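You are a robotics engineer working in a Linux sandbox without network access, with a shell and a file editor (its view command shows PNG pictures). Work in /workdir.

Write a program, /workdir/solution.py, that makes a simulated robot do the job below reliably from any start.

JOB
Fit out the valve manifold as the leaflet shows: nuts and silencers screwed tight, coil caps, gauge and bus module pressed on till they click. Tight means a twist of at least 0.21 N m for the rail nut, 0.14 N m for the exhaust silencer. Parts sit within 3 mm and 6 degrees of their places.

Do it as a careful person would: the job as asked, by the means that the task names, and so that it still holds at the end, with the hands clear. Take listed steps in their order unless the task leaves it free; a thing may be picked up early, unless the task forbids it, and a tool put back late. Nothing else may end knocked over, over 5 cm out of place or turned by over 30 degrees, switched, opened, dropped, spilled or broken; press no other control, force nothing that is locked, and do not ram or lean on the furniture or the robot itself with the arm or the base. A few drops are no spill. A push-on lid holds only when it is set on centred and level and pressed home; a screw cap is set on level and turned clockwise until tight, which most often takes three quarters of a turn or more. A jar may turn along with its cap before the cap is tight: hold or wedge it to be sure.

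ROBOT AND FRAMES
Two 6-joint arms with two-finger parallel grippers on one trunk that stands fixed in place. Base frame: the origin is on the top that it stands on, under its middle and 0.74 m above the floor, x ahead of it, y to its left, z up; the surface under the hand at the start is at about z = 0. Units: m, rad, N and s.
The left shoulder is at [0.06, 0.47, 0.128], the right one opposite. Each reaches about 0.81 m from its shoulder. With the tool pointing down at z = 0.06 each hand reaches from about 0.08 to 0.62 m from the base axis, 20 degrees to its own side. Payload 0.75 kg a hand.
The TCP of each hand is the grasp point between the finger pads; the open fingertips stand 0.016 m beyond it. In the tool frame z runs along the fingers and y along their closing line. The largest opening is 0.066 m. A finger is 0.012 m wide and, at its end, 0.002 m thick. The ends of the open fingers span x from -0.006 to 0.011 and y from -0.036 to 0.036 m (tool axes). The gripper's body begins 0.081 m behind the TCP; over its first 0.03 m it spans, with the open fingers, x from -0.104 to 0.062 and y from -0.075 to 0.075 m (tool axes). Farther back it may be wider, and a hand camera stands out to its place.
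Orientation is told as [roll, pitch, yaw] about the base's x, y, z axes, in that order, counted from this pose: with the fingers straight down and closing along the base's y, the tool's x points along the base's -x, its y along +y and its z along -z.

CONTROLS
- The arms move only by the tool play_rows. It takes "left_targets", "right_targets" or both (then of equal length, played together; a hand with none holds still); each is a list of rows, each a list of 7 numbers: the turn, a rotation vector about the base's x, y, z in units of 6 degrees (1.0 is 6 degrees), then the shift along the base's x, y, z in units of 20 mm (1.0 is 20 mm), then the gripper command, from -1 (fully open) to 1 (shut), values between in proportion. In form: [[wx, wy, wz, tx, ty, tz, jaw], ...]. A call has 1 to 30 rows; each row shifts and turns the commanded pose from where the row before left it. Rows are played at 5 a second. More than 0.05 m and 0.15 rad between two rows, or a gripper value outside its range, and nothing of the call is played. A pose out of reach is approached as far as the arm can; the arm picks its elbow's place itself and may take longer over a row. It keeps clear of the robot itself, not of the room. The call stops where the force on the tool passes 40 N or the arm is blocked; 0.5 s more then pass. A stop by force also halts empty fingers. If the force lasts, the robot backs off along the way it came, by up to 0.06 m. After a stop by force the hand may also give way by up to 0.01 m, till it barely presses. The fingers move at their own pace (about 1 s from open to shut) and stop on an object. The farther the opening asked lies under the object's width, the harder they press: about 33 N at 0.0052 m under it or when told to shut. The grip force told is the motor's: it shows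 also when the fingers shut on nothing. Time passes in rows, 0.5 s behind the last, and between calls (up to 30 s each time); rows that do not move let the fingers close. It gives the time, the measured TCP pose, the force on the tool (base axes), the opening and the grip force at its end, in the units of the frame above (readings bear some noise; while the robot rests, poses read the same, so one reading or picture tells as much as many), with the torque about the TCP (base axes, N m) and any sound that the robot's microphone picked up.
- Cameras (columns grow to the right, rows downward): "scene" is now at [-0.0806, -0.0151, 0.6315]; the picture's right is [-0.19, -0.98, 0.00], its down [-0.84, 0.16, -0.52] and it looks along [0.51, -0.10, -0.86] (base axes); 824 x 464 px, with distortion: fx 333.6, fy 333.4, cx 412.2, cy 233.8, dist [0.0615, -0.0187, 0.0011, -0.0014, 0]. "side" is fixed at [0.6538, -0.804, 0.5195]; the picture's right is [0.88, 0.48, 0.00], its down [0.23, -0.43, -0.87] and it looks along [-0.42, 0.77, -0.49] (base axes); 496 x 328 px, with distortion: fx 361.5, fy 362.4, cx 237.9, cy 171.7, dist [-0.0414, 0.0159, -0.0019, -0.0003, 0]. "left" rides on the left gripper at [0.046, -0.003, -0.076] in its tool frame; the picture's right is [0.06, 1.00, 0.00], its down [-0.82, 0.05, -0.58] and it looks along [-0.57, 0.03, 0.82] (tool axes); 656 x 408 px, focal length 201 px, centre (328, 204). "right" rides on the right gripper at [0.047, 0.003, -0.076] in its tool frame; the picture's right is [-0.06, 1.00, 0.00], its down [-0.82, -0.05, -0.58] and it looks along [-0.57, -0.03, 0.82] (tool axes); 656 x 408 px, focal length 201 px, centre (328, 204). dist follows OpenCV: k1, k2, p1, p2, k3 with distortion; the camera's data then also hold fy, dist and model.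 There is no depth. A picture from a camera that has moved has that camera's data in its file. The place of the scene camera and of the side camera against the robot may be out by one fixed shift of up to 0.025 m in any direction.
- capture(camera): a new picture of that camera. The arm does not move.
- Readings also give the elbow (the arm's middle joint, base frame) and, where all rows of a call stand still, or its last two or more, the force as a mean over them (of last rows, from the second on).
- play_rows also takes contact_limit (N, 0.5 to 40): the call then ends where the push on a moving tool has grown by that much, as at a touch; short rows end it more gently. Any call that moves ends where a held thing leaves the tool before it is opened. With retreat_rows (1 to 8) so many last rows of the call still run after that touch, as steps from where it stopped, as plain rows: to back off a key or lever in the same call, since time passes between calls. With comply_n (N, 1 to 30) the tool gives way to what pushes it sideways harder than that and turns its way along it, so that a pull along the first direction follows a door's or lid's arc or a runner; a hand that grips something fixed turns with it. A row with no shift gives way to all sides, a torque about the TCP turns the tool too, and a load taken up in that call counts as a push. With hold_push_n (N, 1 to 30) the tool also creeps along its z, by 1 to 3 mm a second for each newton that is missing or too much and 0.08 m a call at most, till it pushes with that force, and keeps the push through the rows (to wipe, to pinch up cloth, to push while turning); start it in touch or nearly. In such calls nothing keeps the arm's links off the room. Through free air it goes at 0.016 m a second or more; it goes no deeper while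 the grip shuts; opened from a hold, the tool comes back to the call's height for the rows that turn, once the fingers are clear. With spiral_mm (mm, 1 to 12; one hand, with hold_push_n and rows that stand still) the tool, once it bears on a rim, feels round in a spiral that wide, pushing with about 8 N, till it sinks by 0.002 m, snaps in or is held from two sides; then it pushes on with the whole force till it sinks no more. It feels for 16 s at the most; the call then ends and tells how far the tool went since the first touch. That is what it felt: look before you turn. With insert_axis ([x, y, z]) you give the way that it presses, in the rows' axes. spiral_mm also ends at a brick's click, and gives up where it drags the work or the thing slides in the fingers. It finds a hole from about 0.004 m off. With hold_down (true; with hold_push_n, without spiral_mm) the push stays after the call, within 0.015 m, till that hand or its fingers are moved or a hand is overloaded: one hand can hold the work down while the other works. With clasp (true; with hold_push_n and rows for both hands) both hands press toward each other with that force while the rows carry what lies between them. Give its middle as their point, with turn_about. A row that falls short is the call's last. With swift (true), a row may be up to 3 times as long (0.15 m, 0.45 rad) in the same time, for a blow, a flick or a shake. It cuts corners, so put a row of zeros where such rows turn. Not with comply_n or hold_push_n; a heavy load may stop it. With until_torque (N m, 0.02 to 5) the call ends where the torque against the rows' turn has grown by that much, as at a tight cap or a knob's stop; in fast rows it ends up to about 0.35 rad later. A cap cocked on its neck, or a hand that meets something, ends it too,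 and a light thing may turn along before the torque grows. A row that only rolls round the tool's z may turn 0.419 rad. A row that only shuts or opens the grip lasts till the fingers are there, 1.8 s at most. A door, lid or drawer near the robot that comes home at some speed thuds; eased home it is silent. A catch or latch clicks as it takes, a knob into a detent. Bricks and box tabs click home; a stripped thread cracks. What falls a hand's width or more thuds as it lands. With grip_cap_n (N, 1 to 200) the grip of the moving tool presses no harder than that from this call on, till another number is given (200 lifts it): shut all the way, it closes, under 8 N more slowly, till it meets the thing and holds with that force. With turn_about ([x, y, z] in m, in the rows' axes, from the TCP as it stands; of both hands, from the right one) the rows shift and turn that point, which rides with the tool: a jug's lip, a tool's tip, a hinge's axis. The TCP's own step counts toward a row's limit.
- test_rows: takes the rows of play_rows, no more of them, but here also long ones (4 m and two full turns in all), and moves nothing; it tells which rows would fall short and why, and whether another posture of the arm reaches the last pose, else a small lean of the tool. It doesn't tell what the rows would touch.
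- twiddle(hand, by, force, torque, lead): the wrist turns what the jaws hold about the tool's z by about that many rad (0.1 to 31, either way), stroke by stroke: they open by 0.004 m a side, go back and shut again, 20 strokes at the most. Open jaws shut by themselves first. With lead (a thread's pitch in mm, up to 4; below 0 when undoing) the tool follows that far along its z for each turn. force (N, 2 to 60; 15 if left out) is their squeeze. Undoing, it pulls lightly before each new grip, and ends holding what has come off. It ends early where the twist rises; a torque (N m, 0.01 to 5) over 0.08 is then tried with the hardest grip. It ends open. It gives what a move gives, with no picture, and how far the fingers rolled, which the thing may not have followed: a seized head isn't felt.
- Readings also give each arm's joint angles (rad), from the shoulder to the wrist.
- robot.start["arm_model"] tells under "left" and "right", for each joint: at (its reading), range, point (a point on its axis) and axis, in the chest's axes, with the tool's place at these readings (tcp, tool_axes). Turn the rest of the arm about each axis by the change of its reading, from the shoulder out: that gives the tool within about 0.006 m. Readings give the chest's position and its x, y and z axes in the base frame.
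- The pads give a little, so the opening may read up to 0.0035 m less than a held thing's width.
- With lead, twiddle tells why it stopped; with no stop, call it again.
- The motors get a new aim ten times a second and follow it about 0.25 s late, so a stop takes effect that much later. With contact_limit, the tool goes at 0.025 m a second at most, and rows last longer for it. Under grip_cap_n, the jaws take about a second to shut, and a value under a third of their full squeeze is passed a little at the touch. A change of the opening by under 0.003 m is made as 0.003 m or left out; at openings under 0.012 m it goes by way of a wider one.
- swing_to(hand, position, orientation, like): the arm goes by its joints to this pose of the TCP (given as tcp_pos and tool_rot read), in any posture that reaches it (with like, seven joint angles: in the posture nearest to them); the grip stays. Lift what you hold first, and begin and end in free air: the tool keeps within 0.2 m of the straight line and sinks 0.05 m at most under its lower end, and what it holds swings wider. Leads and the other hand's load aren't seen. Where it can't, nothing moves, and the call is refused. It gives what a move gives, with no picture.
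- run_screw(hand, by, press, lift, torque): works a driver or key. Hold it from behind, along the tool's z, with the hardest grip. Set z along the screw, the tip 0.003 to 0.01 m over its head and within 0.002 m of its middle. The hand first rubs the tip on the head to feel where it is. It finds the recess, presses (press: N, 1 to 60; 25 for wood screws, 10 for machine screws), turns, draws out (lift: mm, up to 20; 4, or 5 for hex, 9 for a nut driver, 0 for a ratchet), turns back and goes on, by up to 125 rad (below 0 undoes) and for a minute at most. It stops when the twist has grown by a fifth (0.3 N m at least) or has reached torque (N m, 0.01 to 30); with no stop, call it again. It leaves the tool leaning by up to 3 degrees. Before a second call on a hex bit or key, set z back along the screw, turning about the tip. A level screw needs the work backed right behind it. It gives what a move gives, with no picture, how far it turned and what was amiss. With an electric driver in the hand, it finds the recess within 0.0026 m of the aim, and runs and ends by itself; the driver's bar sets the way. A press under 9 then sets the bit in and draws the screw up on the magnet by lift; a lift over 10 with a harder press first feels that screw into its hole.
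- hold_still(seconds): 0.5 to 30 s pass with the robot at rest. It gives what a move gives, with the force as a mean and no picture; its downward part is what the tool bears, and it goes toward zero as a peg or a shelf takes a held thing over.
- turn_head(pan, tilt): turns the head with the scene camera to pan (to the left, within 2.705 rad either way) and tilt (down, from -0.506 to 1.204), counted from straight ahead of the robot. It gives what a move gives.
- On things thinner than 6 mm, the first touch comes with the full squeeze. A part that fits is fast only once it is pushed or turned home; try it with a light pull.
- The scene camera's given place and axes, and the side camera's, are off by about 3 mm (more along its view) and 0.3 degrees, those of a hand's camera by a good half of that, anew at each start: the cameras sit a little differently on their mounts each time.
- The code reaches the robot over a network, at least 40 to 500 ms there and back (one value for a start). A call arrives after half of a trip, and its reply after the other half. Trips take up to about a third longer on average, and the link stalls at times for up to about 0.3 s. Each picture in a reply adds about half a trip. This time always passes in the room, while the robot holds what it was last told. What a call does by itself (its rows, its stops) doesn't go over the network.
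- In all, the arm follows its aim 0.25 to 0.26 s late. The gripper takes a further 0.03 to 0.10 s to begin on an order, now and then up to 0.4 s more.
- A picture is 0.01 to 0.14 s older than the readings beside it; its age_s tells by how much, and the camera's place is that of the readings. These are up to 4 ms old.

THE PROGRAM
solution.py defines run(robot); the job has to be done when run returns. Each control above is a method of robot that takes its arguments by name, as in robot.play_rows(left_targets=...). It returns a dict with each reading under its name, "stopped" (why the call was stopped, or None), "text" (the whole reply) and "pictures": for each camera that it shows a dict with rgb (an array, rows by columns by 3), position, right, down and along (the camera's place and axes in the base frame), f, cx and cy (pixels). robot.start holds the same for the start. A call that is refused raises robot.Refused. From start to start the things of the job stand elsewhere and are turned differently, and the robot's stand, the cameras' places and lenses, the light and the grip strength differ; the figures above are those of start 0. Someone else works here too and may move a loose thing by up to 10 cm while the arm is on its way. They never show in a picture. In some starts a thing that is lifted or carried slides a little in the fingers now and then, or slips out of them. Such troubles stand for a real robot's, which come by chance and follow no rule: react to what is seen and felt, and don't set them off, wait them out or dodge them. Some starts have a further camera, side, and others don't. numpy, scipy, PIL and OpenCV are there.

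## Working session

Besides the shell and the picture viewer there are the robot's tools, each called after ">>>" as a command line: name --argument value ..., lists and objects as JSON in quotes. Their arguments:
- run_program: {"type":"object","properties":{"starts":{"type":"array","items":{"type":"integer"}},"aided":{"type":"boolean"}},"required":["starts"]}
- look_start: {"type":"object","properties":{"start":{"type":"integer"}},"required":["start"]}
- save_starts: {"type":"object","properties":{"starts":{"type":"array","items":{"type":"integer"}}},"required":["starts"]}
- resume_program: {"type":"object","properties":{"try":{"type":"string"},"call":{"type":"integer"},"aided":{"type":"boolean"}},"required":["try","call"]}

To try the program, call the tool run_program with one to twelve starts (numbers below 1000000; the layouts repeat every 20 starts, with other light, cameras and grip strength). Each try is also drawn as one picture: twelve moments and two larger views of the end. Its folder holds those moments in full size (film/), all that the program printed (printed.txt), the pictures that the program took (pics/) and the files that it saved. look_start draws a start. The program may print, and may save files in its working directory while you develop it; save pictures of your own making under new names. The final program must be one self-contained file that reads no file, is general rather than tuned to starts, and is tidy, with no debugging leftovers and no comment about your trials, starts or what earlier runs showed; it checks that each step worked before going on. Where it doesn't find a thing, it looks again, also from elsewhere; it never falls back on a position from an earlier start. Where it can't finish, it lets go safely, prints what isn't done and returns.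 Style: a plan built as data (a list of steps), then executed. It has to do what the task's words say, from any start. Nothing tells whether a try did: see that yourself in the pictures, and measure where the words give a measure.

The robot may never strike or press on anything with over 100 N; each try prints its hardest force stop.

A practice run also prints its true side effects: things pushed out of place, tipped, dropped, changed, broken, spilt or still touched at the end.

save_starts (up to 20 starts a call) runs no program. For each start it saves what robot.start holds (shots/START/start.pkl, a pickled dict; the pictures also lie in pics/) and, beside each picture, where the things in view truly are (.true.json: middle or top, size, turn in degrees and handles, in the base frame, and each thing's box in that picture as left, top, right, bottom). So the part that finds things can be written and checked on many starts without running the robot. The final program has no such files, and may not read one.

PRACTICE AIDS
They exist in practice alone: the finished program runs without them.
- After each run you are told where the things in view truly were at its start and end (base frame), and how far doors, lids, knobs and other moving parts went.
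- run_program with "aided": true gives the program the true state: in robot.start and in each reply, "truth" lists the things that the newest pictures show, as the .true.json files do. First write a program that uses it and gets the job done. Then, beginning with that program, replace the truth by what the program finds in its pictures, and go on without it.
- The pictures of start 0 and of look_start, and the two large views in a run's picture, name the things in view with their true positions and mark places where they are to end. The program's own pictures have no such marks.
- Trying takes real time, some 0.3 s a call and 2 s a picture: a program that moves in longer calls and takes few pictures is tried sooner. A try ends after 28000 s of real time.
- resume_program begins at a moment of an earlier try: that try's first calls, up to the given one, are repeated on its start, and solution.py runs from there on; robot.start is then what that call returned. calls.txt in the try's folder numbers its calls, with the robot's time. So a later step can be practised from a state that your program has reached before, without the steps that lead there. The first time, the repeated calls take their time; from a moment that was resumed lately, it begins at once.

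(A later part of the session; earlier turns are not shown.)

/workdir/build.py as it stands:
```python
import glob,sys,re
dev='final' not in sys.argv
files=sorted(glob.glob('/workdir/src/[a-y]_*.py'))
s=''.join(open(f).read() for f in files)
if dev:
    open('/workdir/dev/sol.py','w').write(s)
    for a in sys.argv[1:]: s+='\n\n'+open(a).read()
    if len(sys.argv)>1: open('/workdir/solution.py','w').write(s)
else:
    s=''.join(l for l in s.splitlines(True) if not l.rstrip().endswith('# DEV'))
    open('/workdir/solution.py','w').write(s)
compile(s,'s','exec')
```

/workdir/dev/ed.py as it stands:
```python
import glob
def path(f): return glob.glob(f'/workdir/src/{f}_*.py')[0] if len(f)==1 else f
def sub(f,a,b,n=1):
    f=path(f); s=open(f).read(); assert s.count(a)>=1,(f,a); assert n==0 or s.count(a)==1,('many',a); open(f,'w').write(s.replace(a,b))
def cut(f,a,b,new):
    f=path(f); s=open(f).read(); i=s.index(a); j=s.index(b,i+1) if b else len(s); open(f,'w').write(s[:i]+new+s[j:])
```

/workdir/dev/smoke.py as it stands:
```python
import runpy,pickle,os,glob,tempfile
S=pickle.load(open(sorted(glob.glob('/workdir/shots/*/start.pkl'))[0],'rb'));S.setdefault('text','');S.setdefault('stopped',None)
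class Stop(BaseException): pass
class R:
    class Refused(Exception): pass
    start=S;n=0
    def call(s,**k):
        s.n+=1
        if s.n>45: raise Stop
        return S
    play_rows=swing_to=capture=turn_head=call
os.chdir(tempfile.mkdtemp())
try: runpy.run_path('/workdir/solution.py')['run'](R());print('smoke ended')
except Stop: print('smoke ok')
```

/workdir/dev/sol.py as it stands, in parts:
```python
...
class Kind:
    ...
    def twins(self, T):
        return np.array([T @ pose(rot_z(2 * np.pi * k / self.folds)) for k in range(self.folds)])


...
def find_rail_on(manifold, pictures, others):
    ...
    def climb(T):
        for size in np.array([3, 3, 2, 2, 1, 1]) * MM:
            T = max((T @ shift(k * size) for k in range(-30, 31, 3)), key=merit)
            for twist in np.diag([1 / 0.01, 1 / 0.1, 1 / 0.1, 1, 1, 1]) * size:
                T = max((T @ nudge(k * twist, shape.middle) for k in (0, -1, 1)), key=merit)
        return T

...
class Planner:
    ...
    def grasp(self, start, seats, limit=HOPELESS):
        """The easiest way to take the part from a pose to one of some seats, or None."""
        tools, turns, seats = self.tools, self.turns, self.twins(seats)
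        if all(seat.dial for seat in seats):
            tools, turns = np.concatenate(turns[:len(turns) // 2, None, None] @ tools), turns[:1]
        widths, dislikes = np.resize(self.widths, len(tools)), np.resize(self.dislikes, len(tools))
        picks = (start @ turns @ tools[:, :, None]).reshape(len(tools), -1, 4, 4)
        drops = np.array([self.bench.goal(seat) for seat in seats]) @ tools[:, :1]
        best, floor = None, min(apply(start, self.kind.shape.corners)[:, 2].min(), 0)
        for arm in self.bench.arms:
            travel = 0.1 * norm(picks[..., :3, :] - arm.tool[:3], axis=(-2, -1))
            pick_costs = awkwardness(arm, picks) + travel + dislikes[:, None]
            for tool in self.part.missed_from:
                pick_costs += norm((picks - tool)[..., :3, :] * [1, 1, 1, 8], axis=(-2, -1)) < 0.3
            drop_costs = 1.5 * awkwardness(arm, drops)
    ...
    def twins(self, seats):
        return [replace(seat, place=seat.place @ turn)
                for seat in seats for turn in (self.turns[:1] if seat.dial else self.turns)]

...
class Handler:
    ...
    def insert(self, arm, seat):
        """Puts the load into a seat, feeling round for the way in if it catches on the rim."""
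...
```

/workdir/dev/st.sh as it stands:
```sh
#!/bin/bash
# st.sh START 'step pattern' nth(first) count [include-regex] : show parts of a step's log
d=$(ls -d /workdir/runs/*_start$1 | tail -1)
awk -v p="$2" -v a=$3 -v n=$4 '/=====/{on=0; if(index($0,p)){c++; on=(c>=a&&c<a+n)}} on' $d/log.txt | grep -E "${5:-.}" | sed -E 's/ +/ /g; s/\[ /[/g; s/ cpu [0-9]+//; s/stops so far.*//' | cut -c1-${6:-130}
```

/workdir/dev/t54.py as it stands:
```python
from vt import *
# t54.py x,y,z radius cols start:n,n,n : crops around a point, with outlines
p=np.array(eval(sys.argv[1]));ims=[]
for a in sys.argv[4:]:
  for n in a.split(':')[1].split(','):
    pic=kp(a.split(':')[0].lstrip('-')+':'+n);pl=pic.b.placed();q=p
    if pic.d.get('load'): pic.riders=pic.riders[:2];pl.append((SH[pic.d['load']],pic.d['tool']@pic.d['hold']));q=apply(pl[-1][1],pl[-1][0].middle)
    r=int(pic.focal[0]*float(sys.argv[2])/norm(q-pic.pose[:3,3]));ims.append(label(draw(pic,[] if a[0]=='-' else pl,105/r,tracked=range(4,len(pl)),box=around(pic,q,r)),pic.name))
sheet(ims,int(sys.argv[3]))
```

```bash
cd /workdir && dev/st.sh 144 'press on gauge' 1 2 'load|pick|TROUBLE|hover|op' 110 | sed -n 8,34p; cd dev;  OMP_NUM_THREADS=1 python t54.py 0.361,-0.26,0.02 0.06 5 144:187,188,189,190,193
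```

```text
1972.3 r n1 [322.7 -259.3 65.1] F [1. 3. 7.] Mz -0.29 op 59.2/0
1973.5 r n0 [322.9 -258.6 57.7] F [1. 3. 7.] Mz -0.28 op 59.2/0
1974.9 r n2 [323. -259. 40.5] F [1. 3. 7.] Mz -0.32 op 59.2/0
1976.2 r n0 [323. -258.4 31.3] F [0. 5. 6.] Mz -0.27 op 59.2/0
 pick miss [-0.1 0.3 -0.5] cost 3.8
1978.3 r n1 [322.9 -258.6 30.4] F [1. 2. 5.] Mz -0.17 op 41.4/32
1983.8 r n22 [403.8 -286.4 90. ] F [4. 3. 5.] Mz 0.00 op 41.4/33
1985.2 r n0 [403. -286.7 64.7] F [4. 4. 5.] Mz 0.00 op 41.4/33
 load sup 0.71>0.91 ext 183 change [-2.8 -1.8 -3. ] [-1.1 1.7 6.9]
1987.4 r n0 [407.3 -283.7 63.1] F [-20. -12. -1.] Mz 0.02 op 41.4/32
 load sup 0.97>0.97 ext 183 change [-2.6 -0.8 -2.9] [0. 2.3 -0.9]
1989.5 r n0 [407.2 -283.5 57.9] F [-20. -12. -0.] Mz 0.03 op 41.4/33
 load sup 0.98>0.98 ext 182 change [-1.2 -0. -1.6] [0.3 1.2 -0.4]
TROUBLE the gauge has shifted too far in the fingers
1995.0 r n17 [144.4 -3.2 75.7] F [0. 4. 6.] Mz 0.04 op 41.4/32
1996.3 r n0 [142.5 -1.4 52.2] F [1. 4. 6.] Mz 0.01 op 41.4/33
 load sup 0.99>0.99 ext 182 change [-0.6 0.7 -0.7] [0.3 0.6 0.4]
1998.4 r n0 [141.9 -1.6 45.9] F [5. 20. -2.] Mz 0.06 op 41.4/33
 load sup 0.99>0.99 ext 182 change [-0.3 0.2 -0.4] [0.1 0.3 0.1]
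2000.4 r n0 [141.3 -1.7 41.4] F [4. 12. 1.] Mz 0.02 op 41.4/32
 load sup 0.99>0.99 ext 183 change [-0.1 0.1 -0.1] [0.1 0.1 -0. ]
2002.4 r n0 [141.1 -0.7 39.6] F [-0. -2. 5.] Mz 0.11 op 41.4/32
 hover r[-0.4 0. 0.1] t[1. -4.1 2.2] slant 5
2003.8 r n2 [141.3 -0.5 35.9] F [2. 8. 12.] Mz 0.04 op 41.2/33
2005.2 r n2 [141.4 -0.3 35.9] F [2. 9. 14.] Mz 0.11 op 41.2/33
2006.5 r n0 [141.3 -0.1 36.1] F [0. 1. -1.] Mz -0.02 op 41.2/33
2007.9 r n1 [141.7 -0.1 36.2] F [1. 2. -1.] Mz -0.02 op 53.2/0
```

View /workdir/v/a.png

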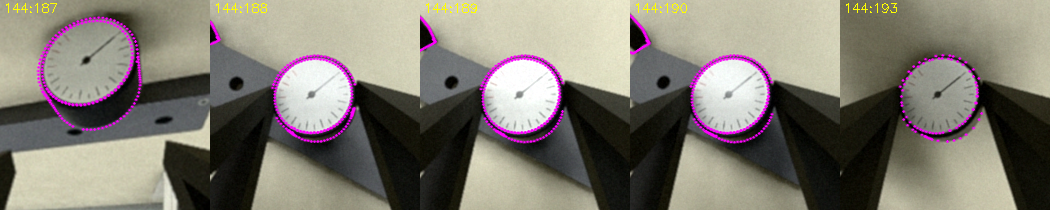

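```bash
cd /workdir && cat > /tmp/e1.py <<'EOF'
import sys; sys.path.insert(0,'/workdir/dev')
from ed import *
sub('h','''        tools, turns, seats = self.tools, self.turns, self.twins(seats)
        if all(seat.dial for seat in seats):
            tools, turns = np.concatenate(turns[:len(turns) // 2, None, None] @ tools), turns[:1]
        widths, dislikes = np.resize(self.widths, len(tools)), np.resize(self.dislikes, len(tools))
''','''        tools, turns, dislikes, seats = self.tools, self.turns, self.dislikes, self.twins(seats)
        if all(seat.dial for seat in seats):
            eyes = tools[:, 0] @ self.bench.arms[0].mount
            dislikes = dislikes + 4 * (eyes[:, 2, 3] < self.kind.shape.high[2] + 0.03)
            tools, turns = np.concatenate(turns[:len(turns) // 2, None, None] @ tools), turns[:1]
        widths, dislikes = np.resize(self.widths, len(tools)), np.resize(dislikes, len(tools))
''')
sub('f','np.diag([1 / 0.01, 1 / 0.1','np.diag([1 / 0.04, 1 / 0.1')
EOF
python /tmp/e1.py && python build.py dev/trace.py && python dev/lint.py | head -2 && python dev/smoke.py | tail -1; cd dev; OMP_NUM_THREADS=1 python t60.py | cut -c5-75 | sed 's/gauge //g' | paste - -
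```

```text
unused globals []
unknown attrs ['Refused', 'environ', 'equations', 'extract_stack', 'flush', 'makedirs', 'neighbors', 'process_time', 'simplices', 'start']
smoke ok
start20 169 [lean 0 port 0.2 was port 0.0, 0s] 5 5 4	start21 145 [lean 0 port 1.7 was port 1.0, 0s] 140 140 140
start22 -166 [lean 1 port 0.2 was port 0.1, 0s] 50 50 50	start26 -114 [lean 0 port 0.4 was port 0.2, 0s] -103 -103 -
start51 170 [lean 51 port 1.7 was port 1.7, 0s] 65 65 65	start27 139 [lean 0 port 1.2 was port 1.0, 0s] -13 -13 -13
start29 -156 [lean 0 port 11.9 was port 7.5, 0s] 59 59 59	start30 -116 [lean 0 port 1.0 was port 0.8, 0s] -104 -104 -
start33 -146 [lean 0 port 1.0 was port 0.9, 0s] -145 -145 -	start34 28 [lean 0 port 1.5 was port 1.2, 0s] 66 66 66
start36 -126 [lean 0 port 1.2 was port 1.0, 0s] 64 64 64	start37 -- [lean 178 table 8.9 was table 8.9, 4s] -- -- --
start39 -57 [lean 0 port 0.2 was port 0.2, 0s] -56 -56 -56	start55 -150 [lean 0 port 0.4 was port 0.3, 0s] -148 -148 -
start81 144 [lean 0 port 1.7 was port 1.0, 0s] 144 145 145	start92 -97 [lean 0 port 0.7 was port 0.6, 0s] -106 -106 -1
start98 4 [lean 0 port 1.1 was port 1.0, 0s] 179 179 179	
```

>>> run_program --starts '[120,122,123,124,125,126,128,129,131,135,137,139]' --aided true

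```text
start 120: the program ran to its end; ended at 1239 s after 1096 calls; force stops 0; side effects: none; picture: runs/026_start120/film.png
truly, at the start (base frame, m): blue valve middle [0.396, 0.154, 0.019], turned -156.0 degrees; green valve middle [0.152, 0.025, 0.019], turned 63.0 degrees; blue valve middle [0.129, 0.17, 0.019], turned -66.0 degrees; blanking plate middle [0.159, 0.34, 0.017], turned -28.0 degrees; green valve middle [0.217, 0.048, 0.019], turned -21.0 degrees; blue valve middle [0.304, 0.197, 0.019], turned -111.0 degrees; clamp rail middle [0.43, -0.164, 0.006], turned -87.0 degrees; coil cap middle [0.246, -0.396, 0.013], turned -30.0 degrees; coil cap middle [0.113, -0.357, 0.013], turned -103.0 degrees; coil cap middle [0.226, -0.224, 0.013], turned 50.0 degrees; coil cap middle [0.233, -0.034, 0.013], turned -165.0 degrees; coil cap middle [0.206, -0.398, 0.013], turned -24.0 degrees; rail nut middle [0.374, 0.228, 0.008], turned 166.0 degrees; rail nut middle [0.472, 0.067, 0.008], turned -10.0 degrees; exhaust silencer middle [0.342, -0.323, 0.024], turned -80.0 degrees; exhaust silencer middle [0.292, -0.507, 0.024], turned -31.0 degrees
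truly, at the end (base frame, m): blue valve middle [0.315, -0.185, 0.047], turned -90.0 degrees; green valve middle [0.315, -0.049, 0.047], turned -90.0 degrees; blue valve middle [0.315, -0.015, 0.047], turned -90.0 degrees; blanking plate middle [0.315, -0.117, 0.045], turned -90.0 degrees; green valve middle [0.315, -0.151, 0.047], turned -90.0 degrees; blue valve middle [0.315, -0.083, 0.047], turned -90.0 degrees; clamp rail middle [0.302, -0.1, 0.068], turned -90.0 degrees; coil cap middle [0.33, -0.083, 0.071], turned -90.0 degrees; coil cap middle [0.33, -0.185, 0.071], turned -180.0 degrees; coil cap middle [0.33, -0.015, 0.071], turned -90.0 degrees; coil cap middle [0.33, -0.049, 0.071], turned 179.0 degrees; coil cap middle [0.33, -0.151, 0.071], turned -90.0 degrees; rail nut middle [0.302, 0.022, 0.082], turned 84.0 degrees; rail nut middle [0.302, -0.222, 0.082], turned -36.0 degrees; exhaust silencer middle [0.377, -0.145, 0.043], turned -42.0 degrees; exhaust silencer middle [0.377, -0.21, 0.043], turned -105.0 degrees
set on green valve (station 5): the fingers missed the green valve
The manifold is fitted out.

start 122: the program ran to its end; ended at 1476 s after 1056 calls; force stops 0; side effects: none; picture: runs/026_start122/film.png
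truly, at the start (base frame, m): blue valve middle [0.233, 0.151, 0.019], turned -148.0 degrees; green valve middle [0.246, 0.373, 0.019], turned 130.0 degrees; blue valve middle [-0.007, 0.132, 0.019], turned -87.0 degrees; blanking plate middle [0.108, 0.174, 0.017], turned -77.0 degrees; green valve middle [0.356, 0.269, 0.019], turned -20.0 degrees; blue valve middle [0.338, 0.166, 0.019], turned -127.0 degrees; clamp rail middle [0.426, -0.08, 0.006], turned 92.0 degrees; coil cap middle [0.272, -0.236, 0.013], turned -85.0 degrees; coil cap middle [0.171, -0.096, 0.013], turned 106.0 degrees; coil cap middle [0.518, -0.361, 0.013], turned -101.0 degrees; coil cap middle [0.468, -0.114, 0.013], turned -151.0 degrees; coil cap middle [0.399, -0.245, 0.013], turned 60.0 degrees; rail nut middle [0.129, 0.025, 0.008], turned -61.0 degrees; rail nut middle [0.384, 0.092, 0.008], turned 141.0 degrees; exhaust silencer middle [0.118, -0.347, 0.024], turned 17.0 degrees; exhaust silencer middle [0.479, -0.206, 0.024], turned 72.0 degrees
truly, at the end (base frame, m): blue valve middle [0.265, -0.135, 0.047], turned -90.0 degrees; green valve middle [0.265, -0.101, 0.047], turned -90.0 degrees; blue valve middle [0.265, -0.033, 0.047], turned -90.0 degrees; blanking plate middle [0.265, -0.067, 0.045], turned -90.0 degrees; green valve middle [0.265, 0.001, 0.047], turned -90.0 degrees; blue valve middle [0.265, 0.035, 0.047], turned -90.0 degrees; clamp rail middle [0.252, -0.05, 0.068], turned 90.0 degrees; coil cap middle [0.28, 0.001, 0.071], turned -91.0 degrees; coil cap middle [0.28, 0.035, 0.071], turned -1.0 degrees; coil cap middle [0.28, -0.033, 0.071], turned -91.0 degrees; coil cap middle [0.28, -0.135, 0.071], turned 89.0 degrees; coil cap middle [0.28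, -0.101, 0.071], turned 90.0 degrees; rail nut middle [0.252, -0.172, 0.082], turned -38.0 degrees; rail nut middle [0.252, 0.072, 0.082], turned 47.0 degrees; exhaust silencer middle [0.327, -0.16, 0.043], turned 4.0 degrees; exhaust silencer middle [0.327, -0.095, 0.043], turned 15.0 degrees
set on exhaust silencer (exhaust 1): the fingers missed the exhaust silencer
The manifold is fitted out.

start 123: the program ran to its end; ended at 1404 s after 1090 calls; force stops 0; side effects: none; picture: runs/026_start123/film.png
truly, at the start (base frame, m): blue valve middle [0.13, -0.028, 0.019], turned -140.0 degrees; green valve middle [0.47, 0.143, 0.019], turned 168.0 degrees; blue valve middle [0.31, 0.238, 0.019], turned 15.0 degrees; blanking plate middle [0.423, 0.36, 0.017], turned -79.0 degrees; green valve middle [0.251, 0.245, 0.019], turned 174.0 degrees; blue valve middle [0.416, 0.234, 0.019], turned 92.0 degrees; clamp rail middle [0.419, 0.054, 0.006], turned -93.0 degrees; coil cap middle [0.455, -0.212, 0.013], turned -100.0 degrees; coil cap middle [0.185, -0.108, 0.013], turned -1.0 degrees; coil cap middle [0.262, -0.29, 0.013], turned 60.0 degrees; coil cap middle [0.039, -0.301, 0.013], turned 127.0 degrees; coil cap middle [0.376, -0.062, 0.013], turned -123.0 degrees; rail nut middle [0.132, 0.113, 0.008], turned -173.0 degrees; rail nut middle [0.052, 0.143, 0.008], turned 33.0 degrees; exhaust silencer middle [0.122, -0.212, 0.024], turned -50.0 degrees; exhaust silencer middle [0.213, -0.328, 0.024], turned 140.0 degrees
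truly, at the end (base frame, m): blue valve middle [0.265, 0.085, 0.047], turned -90.0 degrees; green valve middle [0.265, -0.051, 0.047], turned -90.0 degrees; blue valve middle [0.265, 0.017, 0.047], turned -90.0 degrees; blanking plate middle [0.265, -0.017, 0.045], turned -90.0 degrees; green valve middle [0.265, 0.051, 0.047], turned -90.0 degrees; blue valve middle [0.265, -0.085, 0.047], turned -90.0 degrees; clamp rail middle [0.252, 0.0, 0.068], turned -90.0 degrees; coil cap middle [0.28, 0.051, 0.071], turned 0.0 degrees; coil cap middle [0.28, 0.085, 0.071], turned -90.0 degrees; coil cap middle [0.28, 0.017, 0.071], turned -1.0 degrees; coil cap middle [0.28, -0.051, 0.071], turned 0.0 degrees; coil cap middle [0.28, -0.085, 0.071], turned -90.0 degrees; rail nut middle [0.252, 0.122, 0.082], turned -156.0 degrees; rail nut middle [0.252, -0.122, 0.082], turned -61.0 degrees; exhaust silencer middle [0.327, -0.045, 0.043], turned 10.0 degrees; exhaust silencer middle [0.327, -0.11, 0.043], turned -25.0 degrees
set on green valve (station 5): the green valve slipped out of the fingers
press on coil cap (coil 1): the coil cap is not where it was
press on coil cap (coil 6): the coil cap is not where it was
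The manifold is fitted out.

start 124: the program ran to its end; ended at 1353 s after 1124 calls; force stops 0; side effects: none; picture: runs/026_start124/film.png
truly, at the start (base frame, m): blue valve middle [0.18, 0.017, 0.019], turned 4.0 degrees; green valve middle [0.367, 0.278, 0.019], turned 113.0 degrees; blue valve middle [0.475, 0.245, 0.019], turned -163.0 degrees; blanking plate middle [0.504, 0.355, 0.017], turned -88.0 degrees; green valve middle [0.234, 0.217, 0.019], turned -3.0 degrees; blue valve middle [0.498, 0.12, 0.019], turned 114.0 degrees; clamp rail middle [0.443, -0.072, 0.006], turned -82.0 degrees; coil cap middle [0.464, -0.398, 0.013], turned 35.0 degrees; coil cap middle [0.232, -0.329, 0.013], turned -1.0 degrees; coil cap middle [0.247, -0.221, 0.013], turned -176.0 degrees; coil cap middle [0.371, -0.409, 0.013], turned 146.0 degrees; coil cap middle [0.194, -0.069, 0.013], turned 111.0 degrees; rail nut middle [0.124, 0.304, 0.008], turned -125.0 degrees; rail nut middle [0.319, 0.35, 0.008], turned 126.0 degrees; exhaust silencer middle [0.622, -0.284, 0.024], turned 171.0 degrees; exhaust silencer middle [0.362, -0.362, 0.024], turned 98.0 degrees
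truly, at the end (base frame, m): blue valve middle [0.315, 0.017, 0.047], turned -90.0 degrees; green valve middle [0.315, -0.051, 0.047], turned -90.0 degrees; blue valve middle [0.315, 0.085, 0.047], turned -90.0 degrees; blanking plate middle [0.315, -0.017, 0.045], turned -90.0 degrees; green valve middle [0.315, 0.051, 0.047], turned -90.0 degrees; blue valve middle [0.315, -0.085, 0.047], turned -90.0 degrees; clamp rail middle [0.302, 0.001, 0.068], turned -90.0 degrees; coil cap middle [0.33, -0.051, 0.071], turned 0.0 degrees; coil cap middle [0.33, -0.085, 0.071], turned -1.0 degrees; coil cap middle [0.33, 0.051, 0.071], turned -89.0 degrees; coil cap middle [0.33, 0.017, 0.071], turned 89.0 degrees; coil cap middle [0.33, 0.085, 0.071], turned 0.0 degrees; rail nut middle [0.302, -0.122, 0.082], turned -55.0 degrees; rail nut middle [0.302, 0.122, 0.082], turned 34.0 degrees; exhaust silencer middle [0.377, -0.11, 0.043], turned -48.0 degrees; exhaust silencer middle [0.377, -0.045, 0.043], turned 168.0 degrees
set on rail nut (stud 2): the rail nut is not where it was
press on gauge (the gauge port): the gauge has shifted too far in the fingers
The manifold is fitted out.

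start 125: the program ran to its end; ended at 1241 s after 1058 calls; force stops 0; side effects: none; picture: runs/026_start125/film.png
truly, at the start (base frame, m): blue valve middle [0.34, 0.506, 0.019], turned 72.0 degrees; green valve middle [0.447, 0.319, 0.019], turned -45.0 degrees; blue valve middle [0.328, 0.57, 0.019], turned -154.0 degrees; blanking plate middle [0.446, 0.212, 0.017], turned 44.0 degrees; green valve middle [0.152, 0.157, 0.019], turned -60.0 degrees; blue valve middle [0.161, 0.296, 0.019], turned 98.0 degrees; clamp rail middle [0.448, 0.021, 0.006], turned -94.0 degrees; coil cap middle [0.247, -0.182, 0.013], turned -108.0 degrees; coil cap middle [0.396, -0.204, 0.013], turned -10.0 degrees; coil cap middle [0.16, -0.215, 0.013], turned 96.0 degrees; coil cap middle [0.219, -0.258, 0.013], turned 39.0 degrees; coil cap middle [0.28, -0.223, 0.013], turned -9.0 degrees; rail nut middle [0.427, 0.384, 0.008], turned -77.0 degrees; rail nut middle [0.362, 0.435, 0.008], turned 79.0 degrees; exhaust silencer middle [0.124, 0.004, 0.024], turned 136.0 degrees; exhaust silencer middle [0.385, -0.069, 0.024], turned 145.0 degrees
truly, at the end (base frame, m): blue valve middle [0.265, 0.117, 0.047], turned -90.0 degrees; green valve middle [0.265, 0.151, 0.047], turned -89.0 degrees; blue valve middle [0.265, 0.185, 0.047], turned -90.0 degrees; blanking plate middle [0.265, 0.083, 0.045], turned -90.0 degrees; green valve middle [0.265, 0.049, 0.047], turned -90.0 degrees; blue valve middle [0.265, 0.015, 0.047], turned -90.0 degrees; clamp rail middle [0.252, 0.1, 0.068], turned -90.0 degrees; coil cap middle [0.28, 0.151, 0.071], turned -90.0 degrees; coil cap middle [0.28, 0.117, 0.071], turned 0.0 degrees; coil cap middle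 [0.28, 0.185, 0.071], turned 0.0 degrees; coil cap middle [0.28, 0.015, 0.071], turned 0.0 degrees; coil cap middle [0.28, 0.049, 0.071], turned 0.0 degrees; rail nut middle [0.252, 0.222, 0.082], turned -42.0 degrees; rail nut middle [0.252, -0.022, 0.082], turned 96.0 degrees; exhaust silencer middle [0.327, 0.055, 0.043], turned 16.0 degrees; exhaust silencer middle [0.327, -0.01, 0.043], turned -163.0 degrees
The manifold is fitted out.

start 126: the program ran to its end; ended at 1321 s after 1095 calls; force stops 1, the hardest at 40 N; side effects: none; picture: runs/026_start126/film.png
truly, at the start (base frame, m): blue valve middle [0.554, 0.316, 0.019], turned -56.0 degrees; green valve middle [0.279, 0.454, 0.019], turned 82.0 degrees; blue valve middle [0.363, 0.26, 0.019], turned -87.0 degrees; blanking plate middle [0.191, 0.336, 0.017], turned -12.0 degrees; green valve middle [0.641, 0.375, 0.019], turned -91.0 degrees; blue valve middle [0.3, 0.33, 0.019], turned -67.0 degrees; clamp rail middle [0.442, -0.006, 0.006], turned -84.0 degrees; coil cap middle [0.339, -0.277, 0.013], turned 170.0 degrees; coil cap middle [0.25, -0.014, 0.013], turned 136.0 degrees; coil cap middle [0.364, -0.17, 0.013], turned -125.0 degrees; coil cap middle [0.152, -0.279, 0.013], turned 4.0 degrees; coil cap middle [0.084, -0.118, 0.013], turned -30.0 degrees; rail nut middle [0.498, 0.189, 0.008], turned -116.0 degrees; rail nut middle [0.228, 0.131, 0.008], turned -176.0 degrees; exhaust silencer middle [0.227, -0.237, 0.024], turned -75.0 degrees; exhaust silencer middle [0.183, 0.044, 0.024], turned 3.0 degrees
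truly, at the end (base frame, m): blue valve middle [0.315, -0.035, 0.047], turned -90.0 degrees; green valve middle [0.315, 0.101, 0.047], turned -90.0 degrees; blue valve middle [0.315, 0.135, 0.047], turned -90.0 degrees; blanking plate middle [0.315, 0.033, 0.045], turned -91.0 degrees; green valve middle [0.315, -0.001, 0.047], turned -90.0 degrees; blue valve middle [0.315, 0.067, 0.047], turned -90.0 degrees; clamp rail middle [0.302, 0.05, 0.068], turned -90.0 degrees; coil cap middle [0.33, 0.101, 0.071], turned -90.0 degrees; coil cap middle [0.33, -0.035, 0.071], turned 180.0 degrees; coil cap middle [0.33, -0.001, 0.071], turned -91.0 degrees; coil cap middle [0.33, 0.067, 0.071], turned -90.0 degrees; coil cap middle [0.33, 0.135, 0.071], turned -90.0 degrees; rail nut middle [0.302, -0.072, 0.082], turned 144.0 degrees; rail nut middle [0.302, 0.172, 0.082], turned 150.0 degrees; exhaust silencer middle [0.377, -0.06, 0.043], turned -29.0 degrees; exhaust silencer middle [0.377, 0.005, 0.043], turned -118.0 degrees
The manifold is fitted out.

start 128: the program ran to its end; ended at 2080 s after 2199 calls; force stops 0; side effects: none; picture: runs/026_start128/film.png
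truly, at the start (base frame, m): blue valve middle [0.343, 0.364, 0.019], turned -36.0 degrees; green valve middle [0.097, 0.315, 0.019], turned 142.0 degrees; blue valve middle [0.101, 0.091, 0.019], turned 174.0 degrees; blanking plate middle [0.093, 0.22, 0.017], turned 146.0 degrees; green valve middle [0.189, 0.042, 0.019], turned -25.0 degrees; blue valve middle [0.268, 0.191, 0.019], turned -173.0 degrees; clamp rail middle [0.515, -0.041, 0.006], turned 84.0 degrees; coil cap middle [0.184, -0.536, 0.013], turned 10.0 degrees; coil cap middle [0.436, -0.348, 0.013], turned 148.0 degrees; coil cap middle [0.306, -0.312, 0.013], turned 58.0 degrees; coil cap middle [0.191, -0.094, 0.013], turned -40.0 degrees; coil cap middle [0.318, -0.385, 0.013], turned -17.0 degrees; rail nut middle [0.433, -0.006, 0.008], turned 53.0 degrees; rail nut middle [0.517, 0.193, 0.008], turned 9.0 degrees; exhaust silencer middle [0.364, -0.602, 0.024], turned -4.0 degrees; exhaust silencer middle [0.219, -0.361, 0.024], turned -139.0 degrees
truly, at the end (base frame, m): blue valve middle [0.315, -0.015, 0.047], turned -90.0 degrees; green valve middle [0.315, -0.151, 0.047], turned -90.0 degrees; blue valve middle [0.315, -0.083, 0.047], turned -90.0 degrees; blanking plate middle [0.315, -0.117, 0.045], turned -90.0 degrees; green valve middle [0.315, -0.049, 0.047], turned -90.0 degrees; blue valve middle [0.315, -0.185, 0.047], turned -90.0 degrees; clamp rail middle [0.302, -0.1, 0.069], turned 90.0 degrees; coil cap middle [0.184, -0.536, 0.013], turned 10.0 degrees; coil cap middle [0.436, -0.348, 0.013], turned 148.0 degrees; coil cap middle [0.306, -0.312, 0.013], turned 58.0 degrees; coil cap middle [0.191, -0.094, 0.013], turned -40.0 degrees; coil cap middle [0.318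, -0.385, 0.013], turned -17.0 degrees; rail nut middle [0.302, -0.222, 0.084], turned -60.0 degrees; rail nut middle [0.302, 0.022, 0.082], turned 139.0 degrees; exhaust silencer middle [0.364, -0.602, 0.024], turned -4.0 degrees; exhaust silencer middle [0.219, -0.361, 0.024], turned -139.0 degrees
tighten rail nut (stud 2): the rail nut does not get tight
tighten rail nut (stud 2): the rail nut does not get tight
tighten rail nut (stud 2): the rail nut does not get tight
tighten rail nut (stud 2): the rail nut does not get tight
tighten rail nut (stud 2): the rail nut does not get tight
tighten rail nut (stud 2): the rail nut does not get tight
tighten rail nut (stud 2): the rail nut does not get tight
tighten rail nut (stud 2): the rail nut does not get tight
tighten rail nut (stud 2): the rail nut does not get tight
tighten rail nut (stud 2): the rail nut does not get tight
Not done: tighten rail nut (stud 2); tighten rail nut (stud 1)

start 129: the program ran to its end; ended at 1527 s after 1268 calls; force stops 1, the hardest at 40 N; side effects: none; picture: runs/026_start129/film.png
truly, at the start (base frame, m): blue valve middle [0.588, 0.506, 0.019], turned 161.0 degrees; green valve middle [0.339, 0.313, 0.019], turned -34.0 degrees; blue valve middle [0.225, 0.54, 0.019], turned -67.0 degrees; blanking plate middle [0.489, 0.499, 0.017], turned -157.0 degrees; green valve middle [0.273, 0.314, 0.019], turned -104.0 degrees; blue valve middle [0.385, 0.421, 0.019], turned 11.0 degrees; clamp rail middle [0.49, -0.121, 0.006], turned 69.0 degrees; coil cap middle [0.437, 0.058, 0.013], turned 63.0 degrees; coil cap middle [0.235, -0.108, 0.013], turned 161.0 degrees; coil cap middle [0.18, -0.092, 0.013], turned -139.0 degrees; coil cap middle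 [0.324, -0.238, 0.013], turned 91.0 degrees; coil cap middle [0.079, -0.159, 0.013], turned 155.0 degrees; rail nut middle [0.45, 0.309, 0.008], turned -23.0 degrees; rail nut middle [0.146, 0.236, 0.008], turned -161.0 degrees; exhaust silencer middle [0.461, 0.187, 0.024], turned -116.0 degrees; exhaust silencer middle [0.32, -0.085, 0.024], turned 0.0 degrees
truly, at the end (base frame, m): blue valve middle [0.315, 0.117, 0.047], turned -90.0 degrees; green valve middle [0.315, 0.049, 0.047], turned -90.0 degrees; blue valve middle [0.315, 0.015, 0.047], turned -90.0 degrees; blanking plate middle [0.315, 0.083, 0.045], turned -90.0 degrees; green valve middle [0.315, 0.151, 0.047], turned -90.0 degrees; blue valve middle [0.315, 0.185, 0.047], turned -90.0 degrees; clamp rail middle [0.302, 0.101, 0.068], turned 90.0 degrees; coil cap middle [0.33, 0.151, 0.071], turned 90.0 degrees; coil cap middle [0.33, 0.117, 0.071], turned -180.0 degrees; coil cap middle [0.33, 0.185, 0.071], turned 90.0 degrees; coil cap middle [0.33, 0.049, 0.071], turned -180.0 degrees; coil cap middle [0.33, 0.015, 0.071], turned 89.0 degrees; rail nut middle [0.302, 0.222, 0.082], turned -76.0 degrees; rail nut middle [0.302, -0.022, 0.082], turned 26.0 degrees; exhaust silencer middle [0.377, 0.055, 0.043], turned 150.0 degrees; exhaust silencer middle [0.377, -0.01, 0.043], turned 30.0 degrees
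set on blue valve (station 3): the blue valve is not where it was
press on gauge (the gauge port): the gauge can't be turned the right way
The manifold is fitted out.

start 131: the program ran to its end; ended at 2826 s after 2604 calls; force stops 0; side effects: none; picture: runs/026_start131/film.png
truly, at the start (base frame, m): blue valve middle [0.165, 0.192, 0.019], turned 126.0 degrees; green valve middle [0.214, -0.036, 0.019], turned 151.0 degrees; blue valve middle [0.261, 0.14, 0.019], turned 50.0 degrees; blanking plate middle [0.433, 0.219, 0.017], turned -9.0 degrees; green valve middle [0.199, 0.302, 0.019], turned -59.0 degrees; blue valve middle [0.175, 0.1, 0.019], turned -130.0 degrees; clamp rail middle [0.47, -0.227, 0.006], turned -82.0 degrees; coil cap middle [0.571, -0.323, 0.013], turned -161.0 degrees; coil cap middle [0.241, -0.108, 0.013], turned -118.0 degrees; coil cap middle [0.29, -0.357, 0.013], turned -26.0 degrees; coil cap middle [0.024, -0.299, 0.013], turned -96.0 degrees; coil cap middle [0.292, -0.452, 0.013], turned -38.0 degrees; rail nut middle [0.316, 0.202, 0.008], turned 29.0 degrees; rail nut middle [0.571, 0.251, 0.008], turned 59.0 degrees; exhaust silencer middle [0.464, -0.464, 0.024], turned 65.0 degrees; exhaust silencer middle [0.228, -0.402, 0.024], turned -126.0 degrees
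truly, at the end (base frame, m): blue valve middle [0.315, -0.185, 0.047], turned -90.0 degrees; green valve middle [0.315, -0.049, 0.047], turned -90.0 degrees; blue valve middle [0.315, -0.015, 0.047], turned -90.0 degrees; blanking plate middle [0.315, -0.117, 0.045], turned -90.0 degrees; green valve middle [0.315, -0.151, 0.047], turned -90.0 degrees; blue valve middle [0.315, -0.083, 0.047], turned -90.0 degrees; clamp rail middle [0.302, -0.1, 0.069], turned -90.0 degrees; coil cap middle [0.571, -0.323, 0.013], turned -161.0 degrees; coil cap middle [0.241, -0.108, 0.013], turned -118.0 degrees; coil cap middle [0.29, -0.357, 0.013], turned -26.0 degrees; coil cap middle [0.024, -0.299, 0.013], turned -96.0 degrees; coil cap middle [0.292, -0.452, 0.013], turned -38.0 degrees; rail nut middle [0.302, 0.022, 0.082], turned 161.0 degrees; rail nut middle [0.302, -0.222, 0.084], turned 119.0 degrees; exhaust silencer middle [0.464, -0.464, 0.024], turned 65.0 degrees; exhaust silencer middle [0.228, -0.402, 0.024], turned -126.0 degrees
tighten rail nut (stud 2): the rail nut does not get tight
tighten rail nut (stud 2): the rail nut does not get tight
tighten rail nut (stud 2): the rail nut does not get tight
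tighten rail nut (stud 2): the rail nut does not get tight
tighten rail nut (stud 2): the rail nut does not get tight
tighten rail nut (stud 2): the rail nut does not get tight
tighten rail nut (stud 2): the rail nut does not get tight
tighten rail nut (stud 2): the rail nut does not get tight
tighten rail nut (stud 2): the rail nut does not get tight
tighten rail nut (stud 2): the rail nut does not get tight
Not done: tighten rail nut (stud 2); tighten rail nut (stud 1)

start 135: the program ran to its end; ended at 1552 s after 1274 calls; force stops 1, the hardest at 40 N; side effects: none; picture: runs/026_start135/film.png
truly, at the start (base frame, m): blue valve middle [0.629, 0.102, 0.019], turned -131.0 degrees; green valve middle [0.212, 0.373, 0.019], turned -41.0 degrees; blue valve middle [0.37, 0.15, 0.019], turned -86.0 degrees; blanking plate middle [0.458, 0.194, 0.017], turned 110.0 degrees; green valve middle [0.219, 0.287, 0.019], turned -64.0 degrees; blue valve middle [0.241, 0.206, 0.019], turned -36.0 degrees; clamp rail middle [0.447, -0.411, 0.006], turned 81.0 degrees; coil cap middle [0.297, -0.44, 0.013], turned 36.0 degrees; coil cap middle [0.248, -0.284, 0.013], turned -116.0 degrees; coil cap middle [0.209, -0.451, 0.013], turned 53.0 degrees; coil cap middle [0.238, -0.157, 0.013], turned 65.0 degrees; coil cap middle [0.254, -0.362, 0.013], turned -79.0 degrees; rail nut middle [0.245, 0.051, 0.008], turned -60.0 degrees; rail nut middle [0.428, 0.043, 0.008], turned -31.0 degrees; exhaust silencer middle [0.351, -0.47, 0.024], turned 95.0 degrees; exhaust silencer middle [0.191, -0.129, 0.024], turned 130.0 degrees
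truly, at the end (base frame, m): blue valve middle [0.315, -0.185, 0.047], turned -90.0 degrees; green valve middle [0.315, -0.049, 0.047], turned -90.0 degrees; blue valve middle [0.315, -0.083, 0.047], turned -90.0 degrees; blanking plate middle [0.315, -0.117, 0.045], turned -90.0 degrees; green valve middle [0.315, -0.151, 0.047], turned -90.0 degrees; blue valve middle [0.315, -0.015, 0.047], turned -90.0 degrees; clamp rail middle [0.302, -0.1, 0.068], turned 90.0 degrees; coil cap middle [0.33, -0.049, 0.071], turned 0.0 degrees; coil cap middle [0.33, -0.015, 0.071], turned 90.0 degrees; coil cap middle [0.33, -0.185, 0.071], turned 90.0 degrees; coil cap middle [0.33, -0.151, 0.071], turned 90.0 degrees; coil cap middle [0.33, -0.083, 0.071], turned -91.0 degrees; rail nut middle [0.302, 0.022, 0.082], turned -134.0 degrees; rail nut middle [0.302, -0.222, 0.082], turned -125.0 degrees; exhaust silencer middle [0.377, -0.145, 0.043], turned 130.0 degrees; exhaust silencer middle [0.377, -0.21, 0.043], turned -1.0 degrees
set on green valve (station 2): the green valve slipped out of the fingers
set on blanking plate (station 4): the blanking plate is not where it was
set on rail nut (stud 2): the rail nut is not where it was
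The manifold is fitted out.

start 137: the program ran to its end; ended at 1176 s after 831 calls; force stops 0; side effects: none; picture: runs/026_start137/film.png
truly, at the start (base frame, m): blue valve middle [0.135, 0.213, 0.019], turned 175.0 degrees; green valve middle [0.205, 0.209, 0.019], turned -146.0 degrees; blue valve middle [0.252, 0.309, 0.019], turned -19.0 degrees; blanking plate middle [0.448, -0.068, 0.017], turned -10.0 degrees; green valve middle [0.414, 0.413, 0.019], turned 155.0 degrees; blue valve middle [0.196, 0.124, 0.019], turned 99.0 degrees; clamp rail middle [0.385, 0.155, 0.006], turned 90.0 degrees; coil cap middle [0.125, -0.212, 0.013], turned 120.0 degrees; coil cap middle [0.204, -0.173, 0.013], turned 60.0 degrees; coil cap middle [0.251, -0.451, 0.013], turned -176.0 degrees; coil cap middle [0.187, -0.405, 0.013], turned 178.0 degrees; coil cap middle [0.288, -0.355, 0.013], turned 17.0 degrees; rail nut middle [0.148, -0.018, 0.008], turned 154.0 degrees; rail nut middle [0.585, 0.242, 0.008], turned 176.0 degrees; exhaust silencer middle [0.308, -0.281, 0.024], turned -113.0 degrees; exhaust silencer middle [0.45, -0.164, 0.024], turned 41.0 degrees
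truly, at the end (base frame, m): blue valve middle [0.265, 0.035, 0.047], turned -90.0 degrees; green valve middle [0.265, 0.001, 0.047], turned -90.0 degrees; blue valve middle [0.265, -0.033, 0.047], turned -91.0 degrees; blanking plate middle [0.265, -0.067, 0.045], turned -90.0 degrees; green valve middle [0.265, -0.101, 0.047], turned -90.0 degrees; blue valve middle [0.265, -0.135, 0.047], turned -90.0 degrees; clamp rail middle [0.253, -0.05, 0.068], turned 90.0 degrees; coil cap middle [0.125, -0.212, 0.013], turned 120.0 degrees; coil cap middle [0.204, -0.173, 0.013], turned 60.0 degrees; coil cap middle [0.251, -0.451, 0.013], turned -176.0 degrees; coil cap middle [0.187, -0.405, 0.013], turned 178.0 degrees; coil cap middle [0.288, -0.355, 0.013], turned 17.0 degrees; rail nut middle [0.252, 0.072, 0.082], turned -179.0 degrees; rail nut middle [0.252, -0.172, 0.082], turned 135.0 degrees; exhaust silencer middle [0.327, -0.095, 0.043], turned -77.0 degrees; exhaust silencer middle [0.327, -0.16, 0.043], turned -89.0 degrees
set on blanking plate (station 4): the blanking plate is not where it was
press on gauge (the gauge port): the fingers missed the gauge
press on gauge (the gauge port): the right arm was stopped on its way
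press on gauge (the gauge port): the right arm was stopped on its way
press on gauge (the gauge port): the right arm was stopped on its way
press on gauge (the gauge port): the right arm was stopped on its way
press on gauge (the gauge port): the right arm was stopped on its way
press on gauge (the gauge port): the right arm was stopped on its way
press on gauge (the gauge port): the right arm was stopped on its way
press on gauge (the gauge port): the right arm was stopped on its way
press on gauge (the gauge port): the right arm was stopped on its way
Not done: press on gauge (the gauge port); press on coil cap (coil 1)

start 139: the program ran to its end; ended at 1676 s after 1147 calls; force stops 0; side effects: none; picture: runs/026_start139/film.png
truly, at the start (base frame, m): blue valve middle [0.418, 0.295, 0.019], turned -14.0 degrees; green valve middle [0.358, 0.232, 0.019], turned -3.0 degrees; blue valve middle [0.057, 0.31, 0.019], turned 88.0 degrees; blanking plate middle [0.283, 0.218, 0.017], turned -139.0 degrees; green valve middle [0.533, 0.315, 0.019], turned 177.0 degrees; blue valve middle [0.328, 0.324, 0.019], turned 68.0 degrees; clamp rail middle [0.125, -0.007, 0.006], turned -88.0 degrees; coil cap middle [0.35, -0.117, 0.013], turned -174.0 degrees; coil cap middle [0.07, -0.308, 0.013], turned 34.0 degrees; coil cap middle [0.215, -0.196, 0.013], turned 25.0 degrees; coil cap middle [0.033, -0.103, 0.013], turned 82.0 degrees; coil cap middle [0.188, -0.303, 0.013], turned -53.0 degrees; rail nut middle [0.39, 0.023, 0.008], turned 67.0 degrees; rail nut middle [0.418, 0.427, 0.008], turned 149.0 degrees; exhaust silencer middle [0.395, -0.043, 0.024], turned 66.0 degrees; exhaust silencer middle [0.131, -0.323, 0.024], turned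 114.0 degrees
truly, at the end (base frame, m): blue valve middle [0.215, 0.017, 0.047], turned -90.0 degrees; green valve middle [0.215, 0.051, 0.047], turned -90.0 degrees; blue valve middle [0.215, -0.085, 0.047], turned -90.0 degrees; blanking plate middle [0.215, -0.017, 0.045], turned -90.0 degrees; green valve middle [0.215, -0.051, 0.047], turned -90.0 degrees; blue valve middle [0.215, 0.085, 0.047], turned -90.0 degrees; clamp rail middle [0.202, 0.0, 0.068], turned -90.0 degrees; coil cap middle [0.23, 0.085, 0.071], turned 180.0 degrees; coil cap middle [0.23, -0.085, 0.071], turned 0.0 degrees; coil cap middle [0.23, 0.051, 0.071], turned -90.0 degrees; coil cap middle [0.23, -0.051, 0.071], turned 89.0 degrees; coil cap middle [0.23, 0.017, 0.071], turned -90.0 degrees; rail nut middle [0.202, -0.122, 0.082], turned 175.0 degrees; rail nut middle [0.202, 0.122, 0.082], turned 61.0 degrees; exhaust silencer middle [0.277, -0.045, 0.043], turned 38.0 degrees; exhaust silencer middle [0.277, -0.11, 0.043], turned 87.0 degrees
set on green valve (station 5): the green valve slipped out of the fingers
set on clamp rail (the studs): the clamp rail slipped out of the fingers
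The manifold is fitted out.
```

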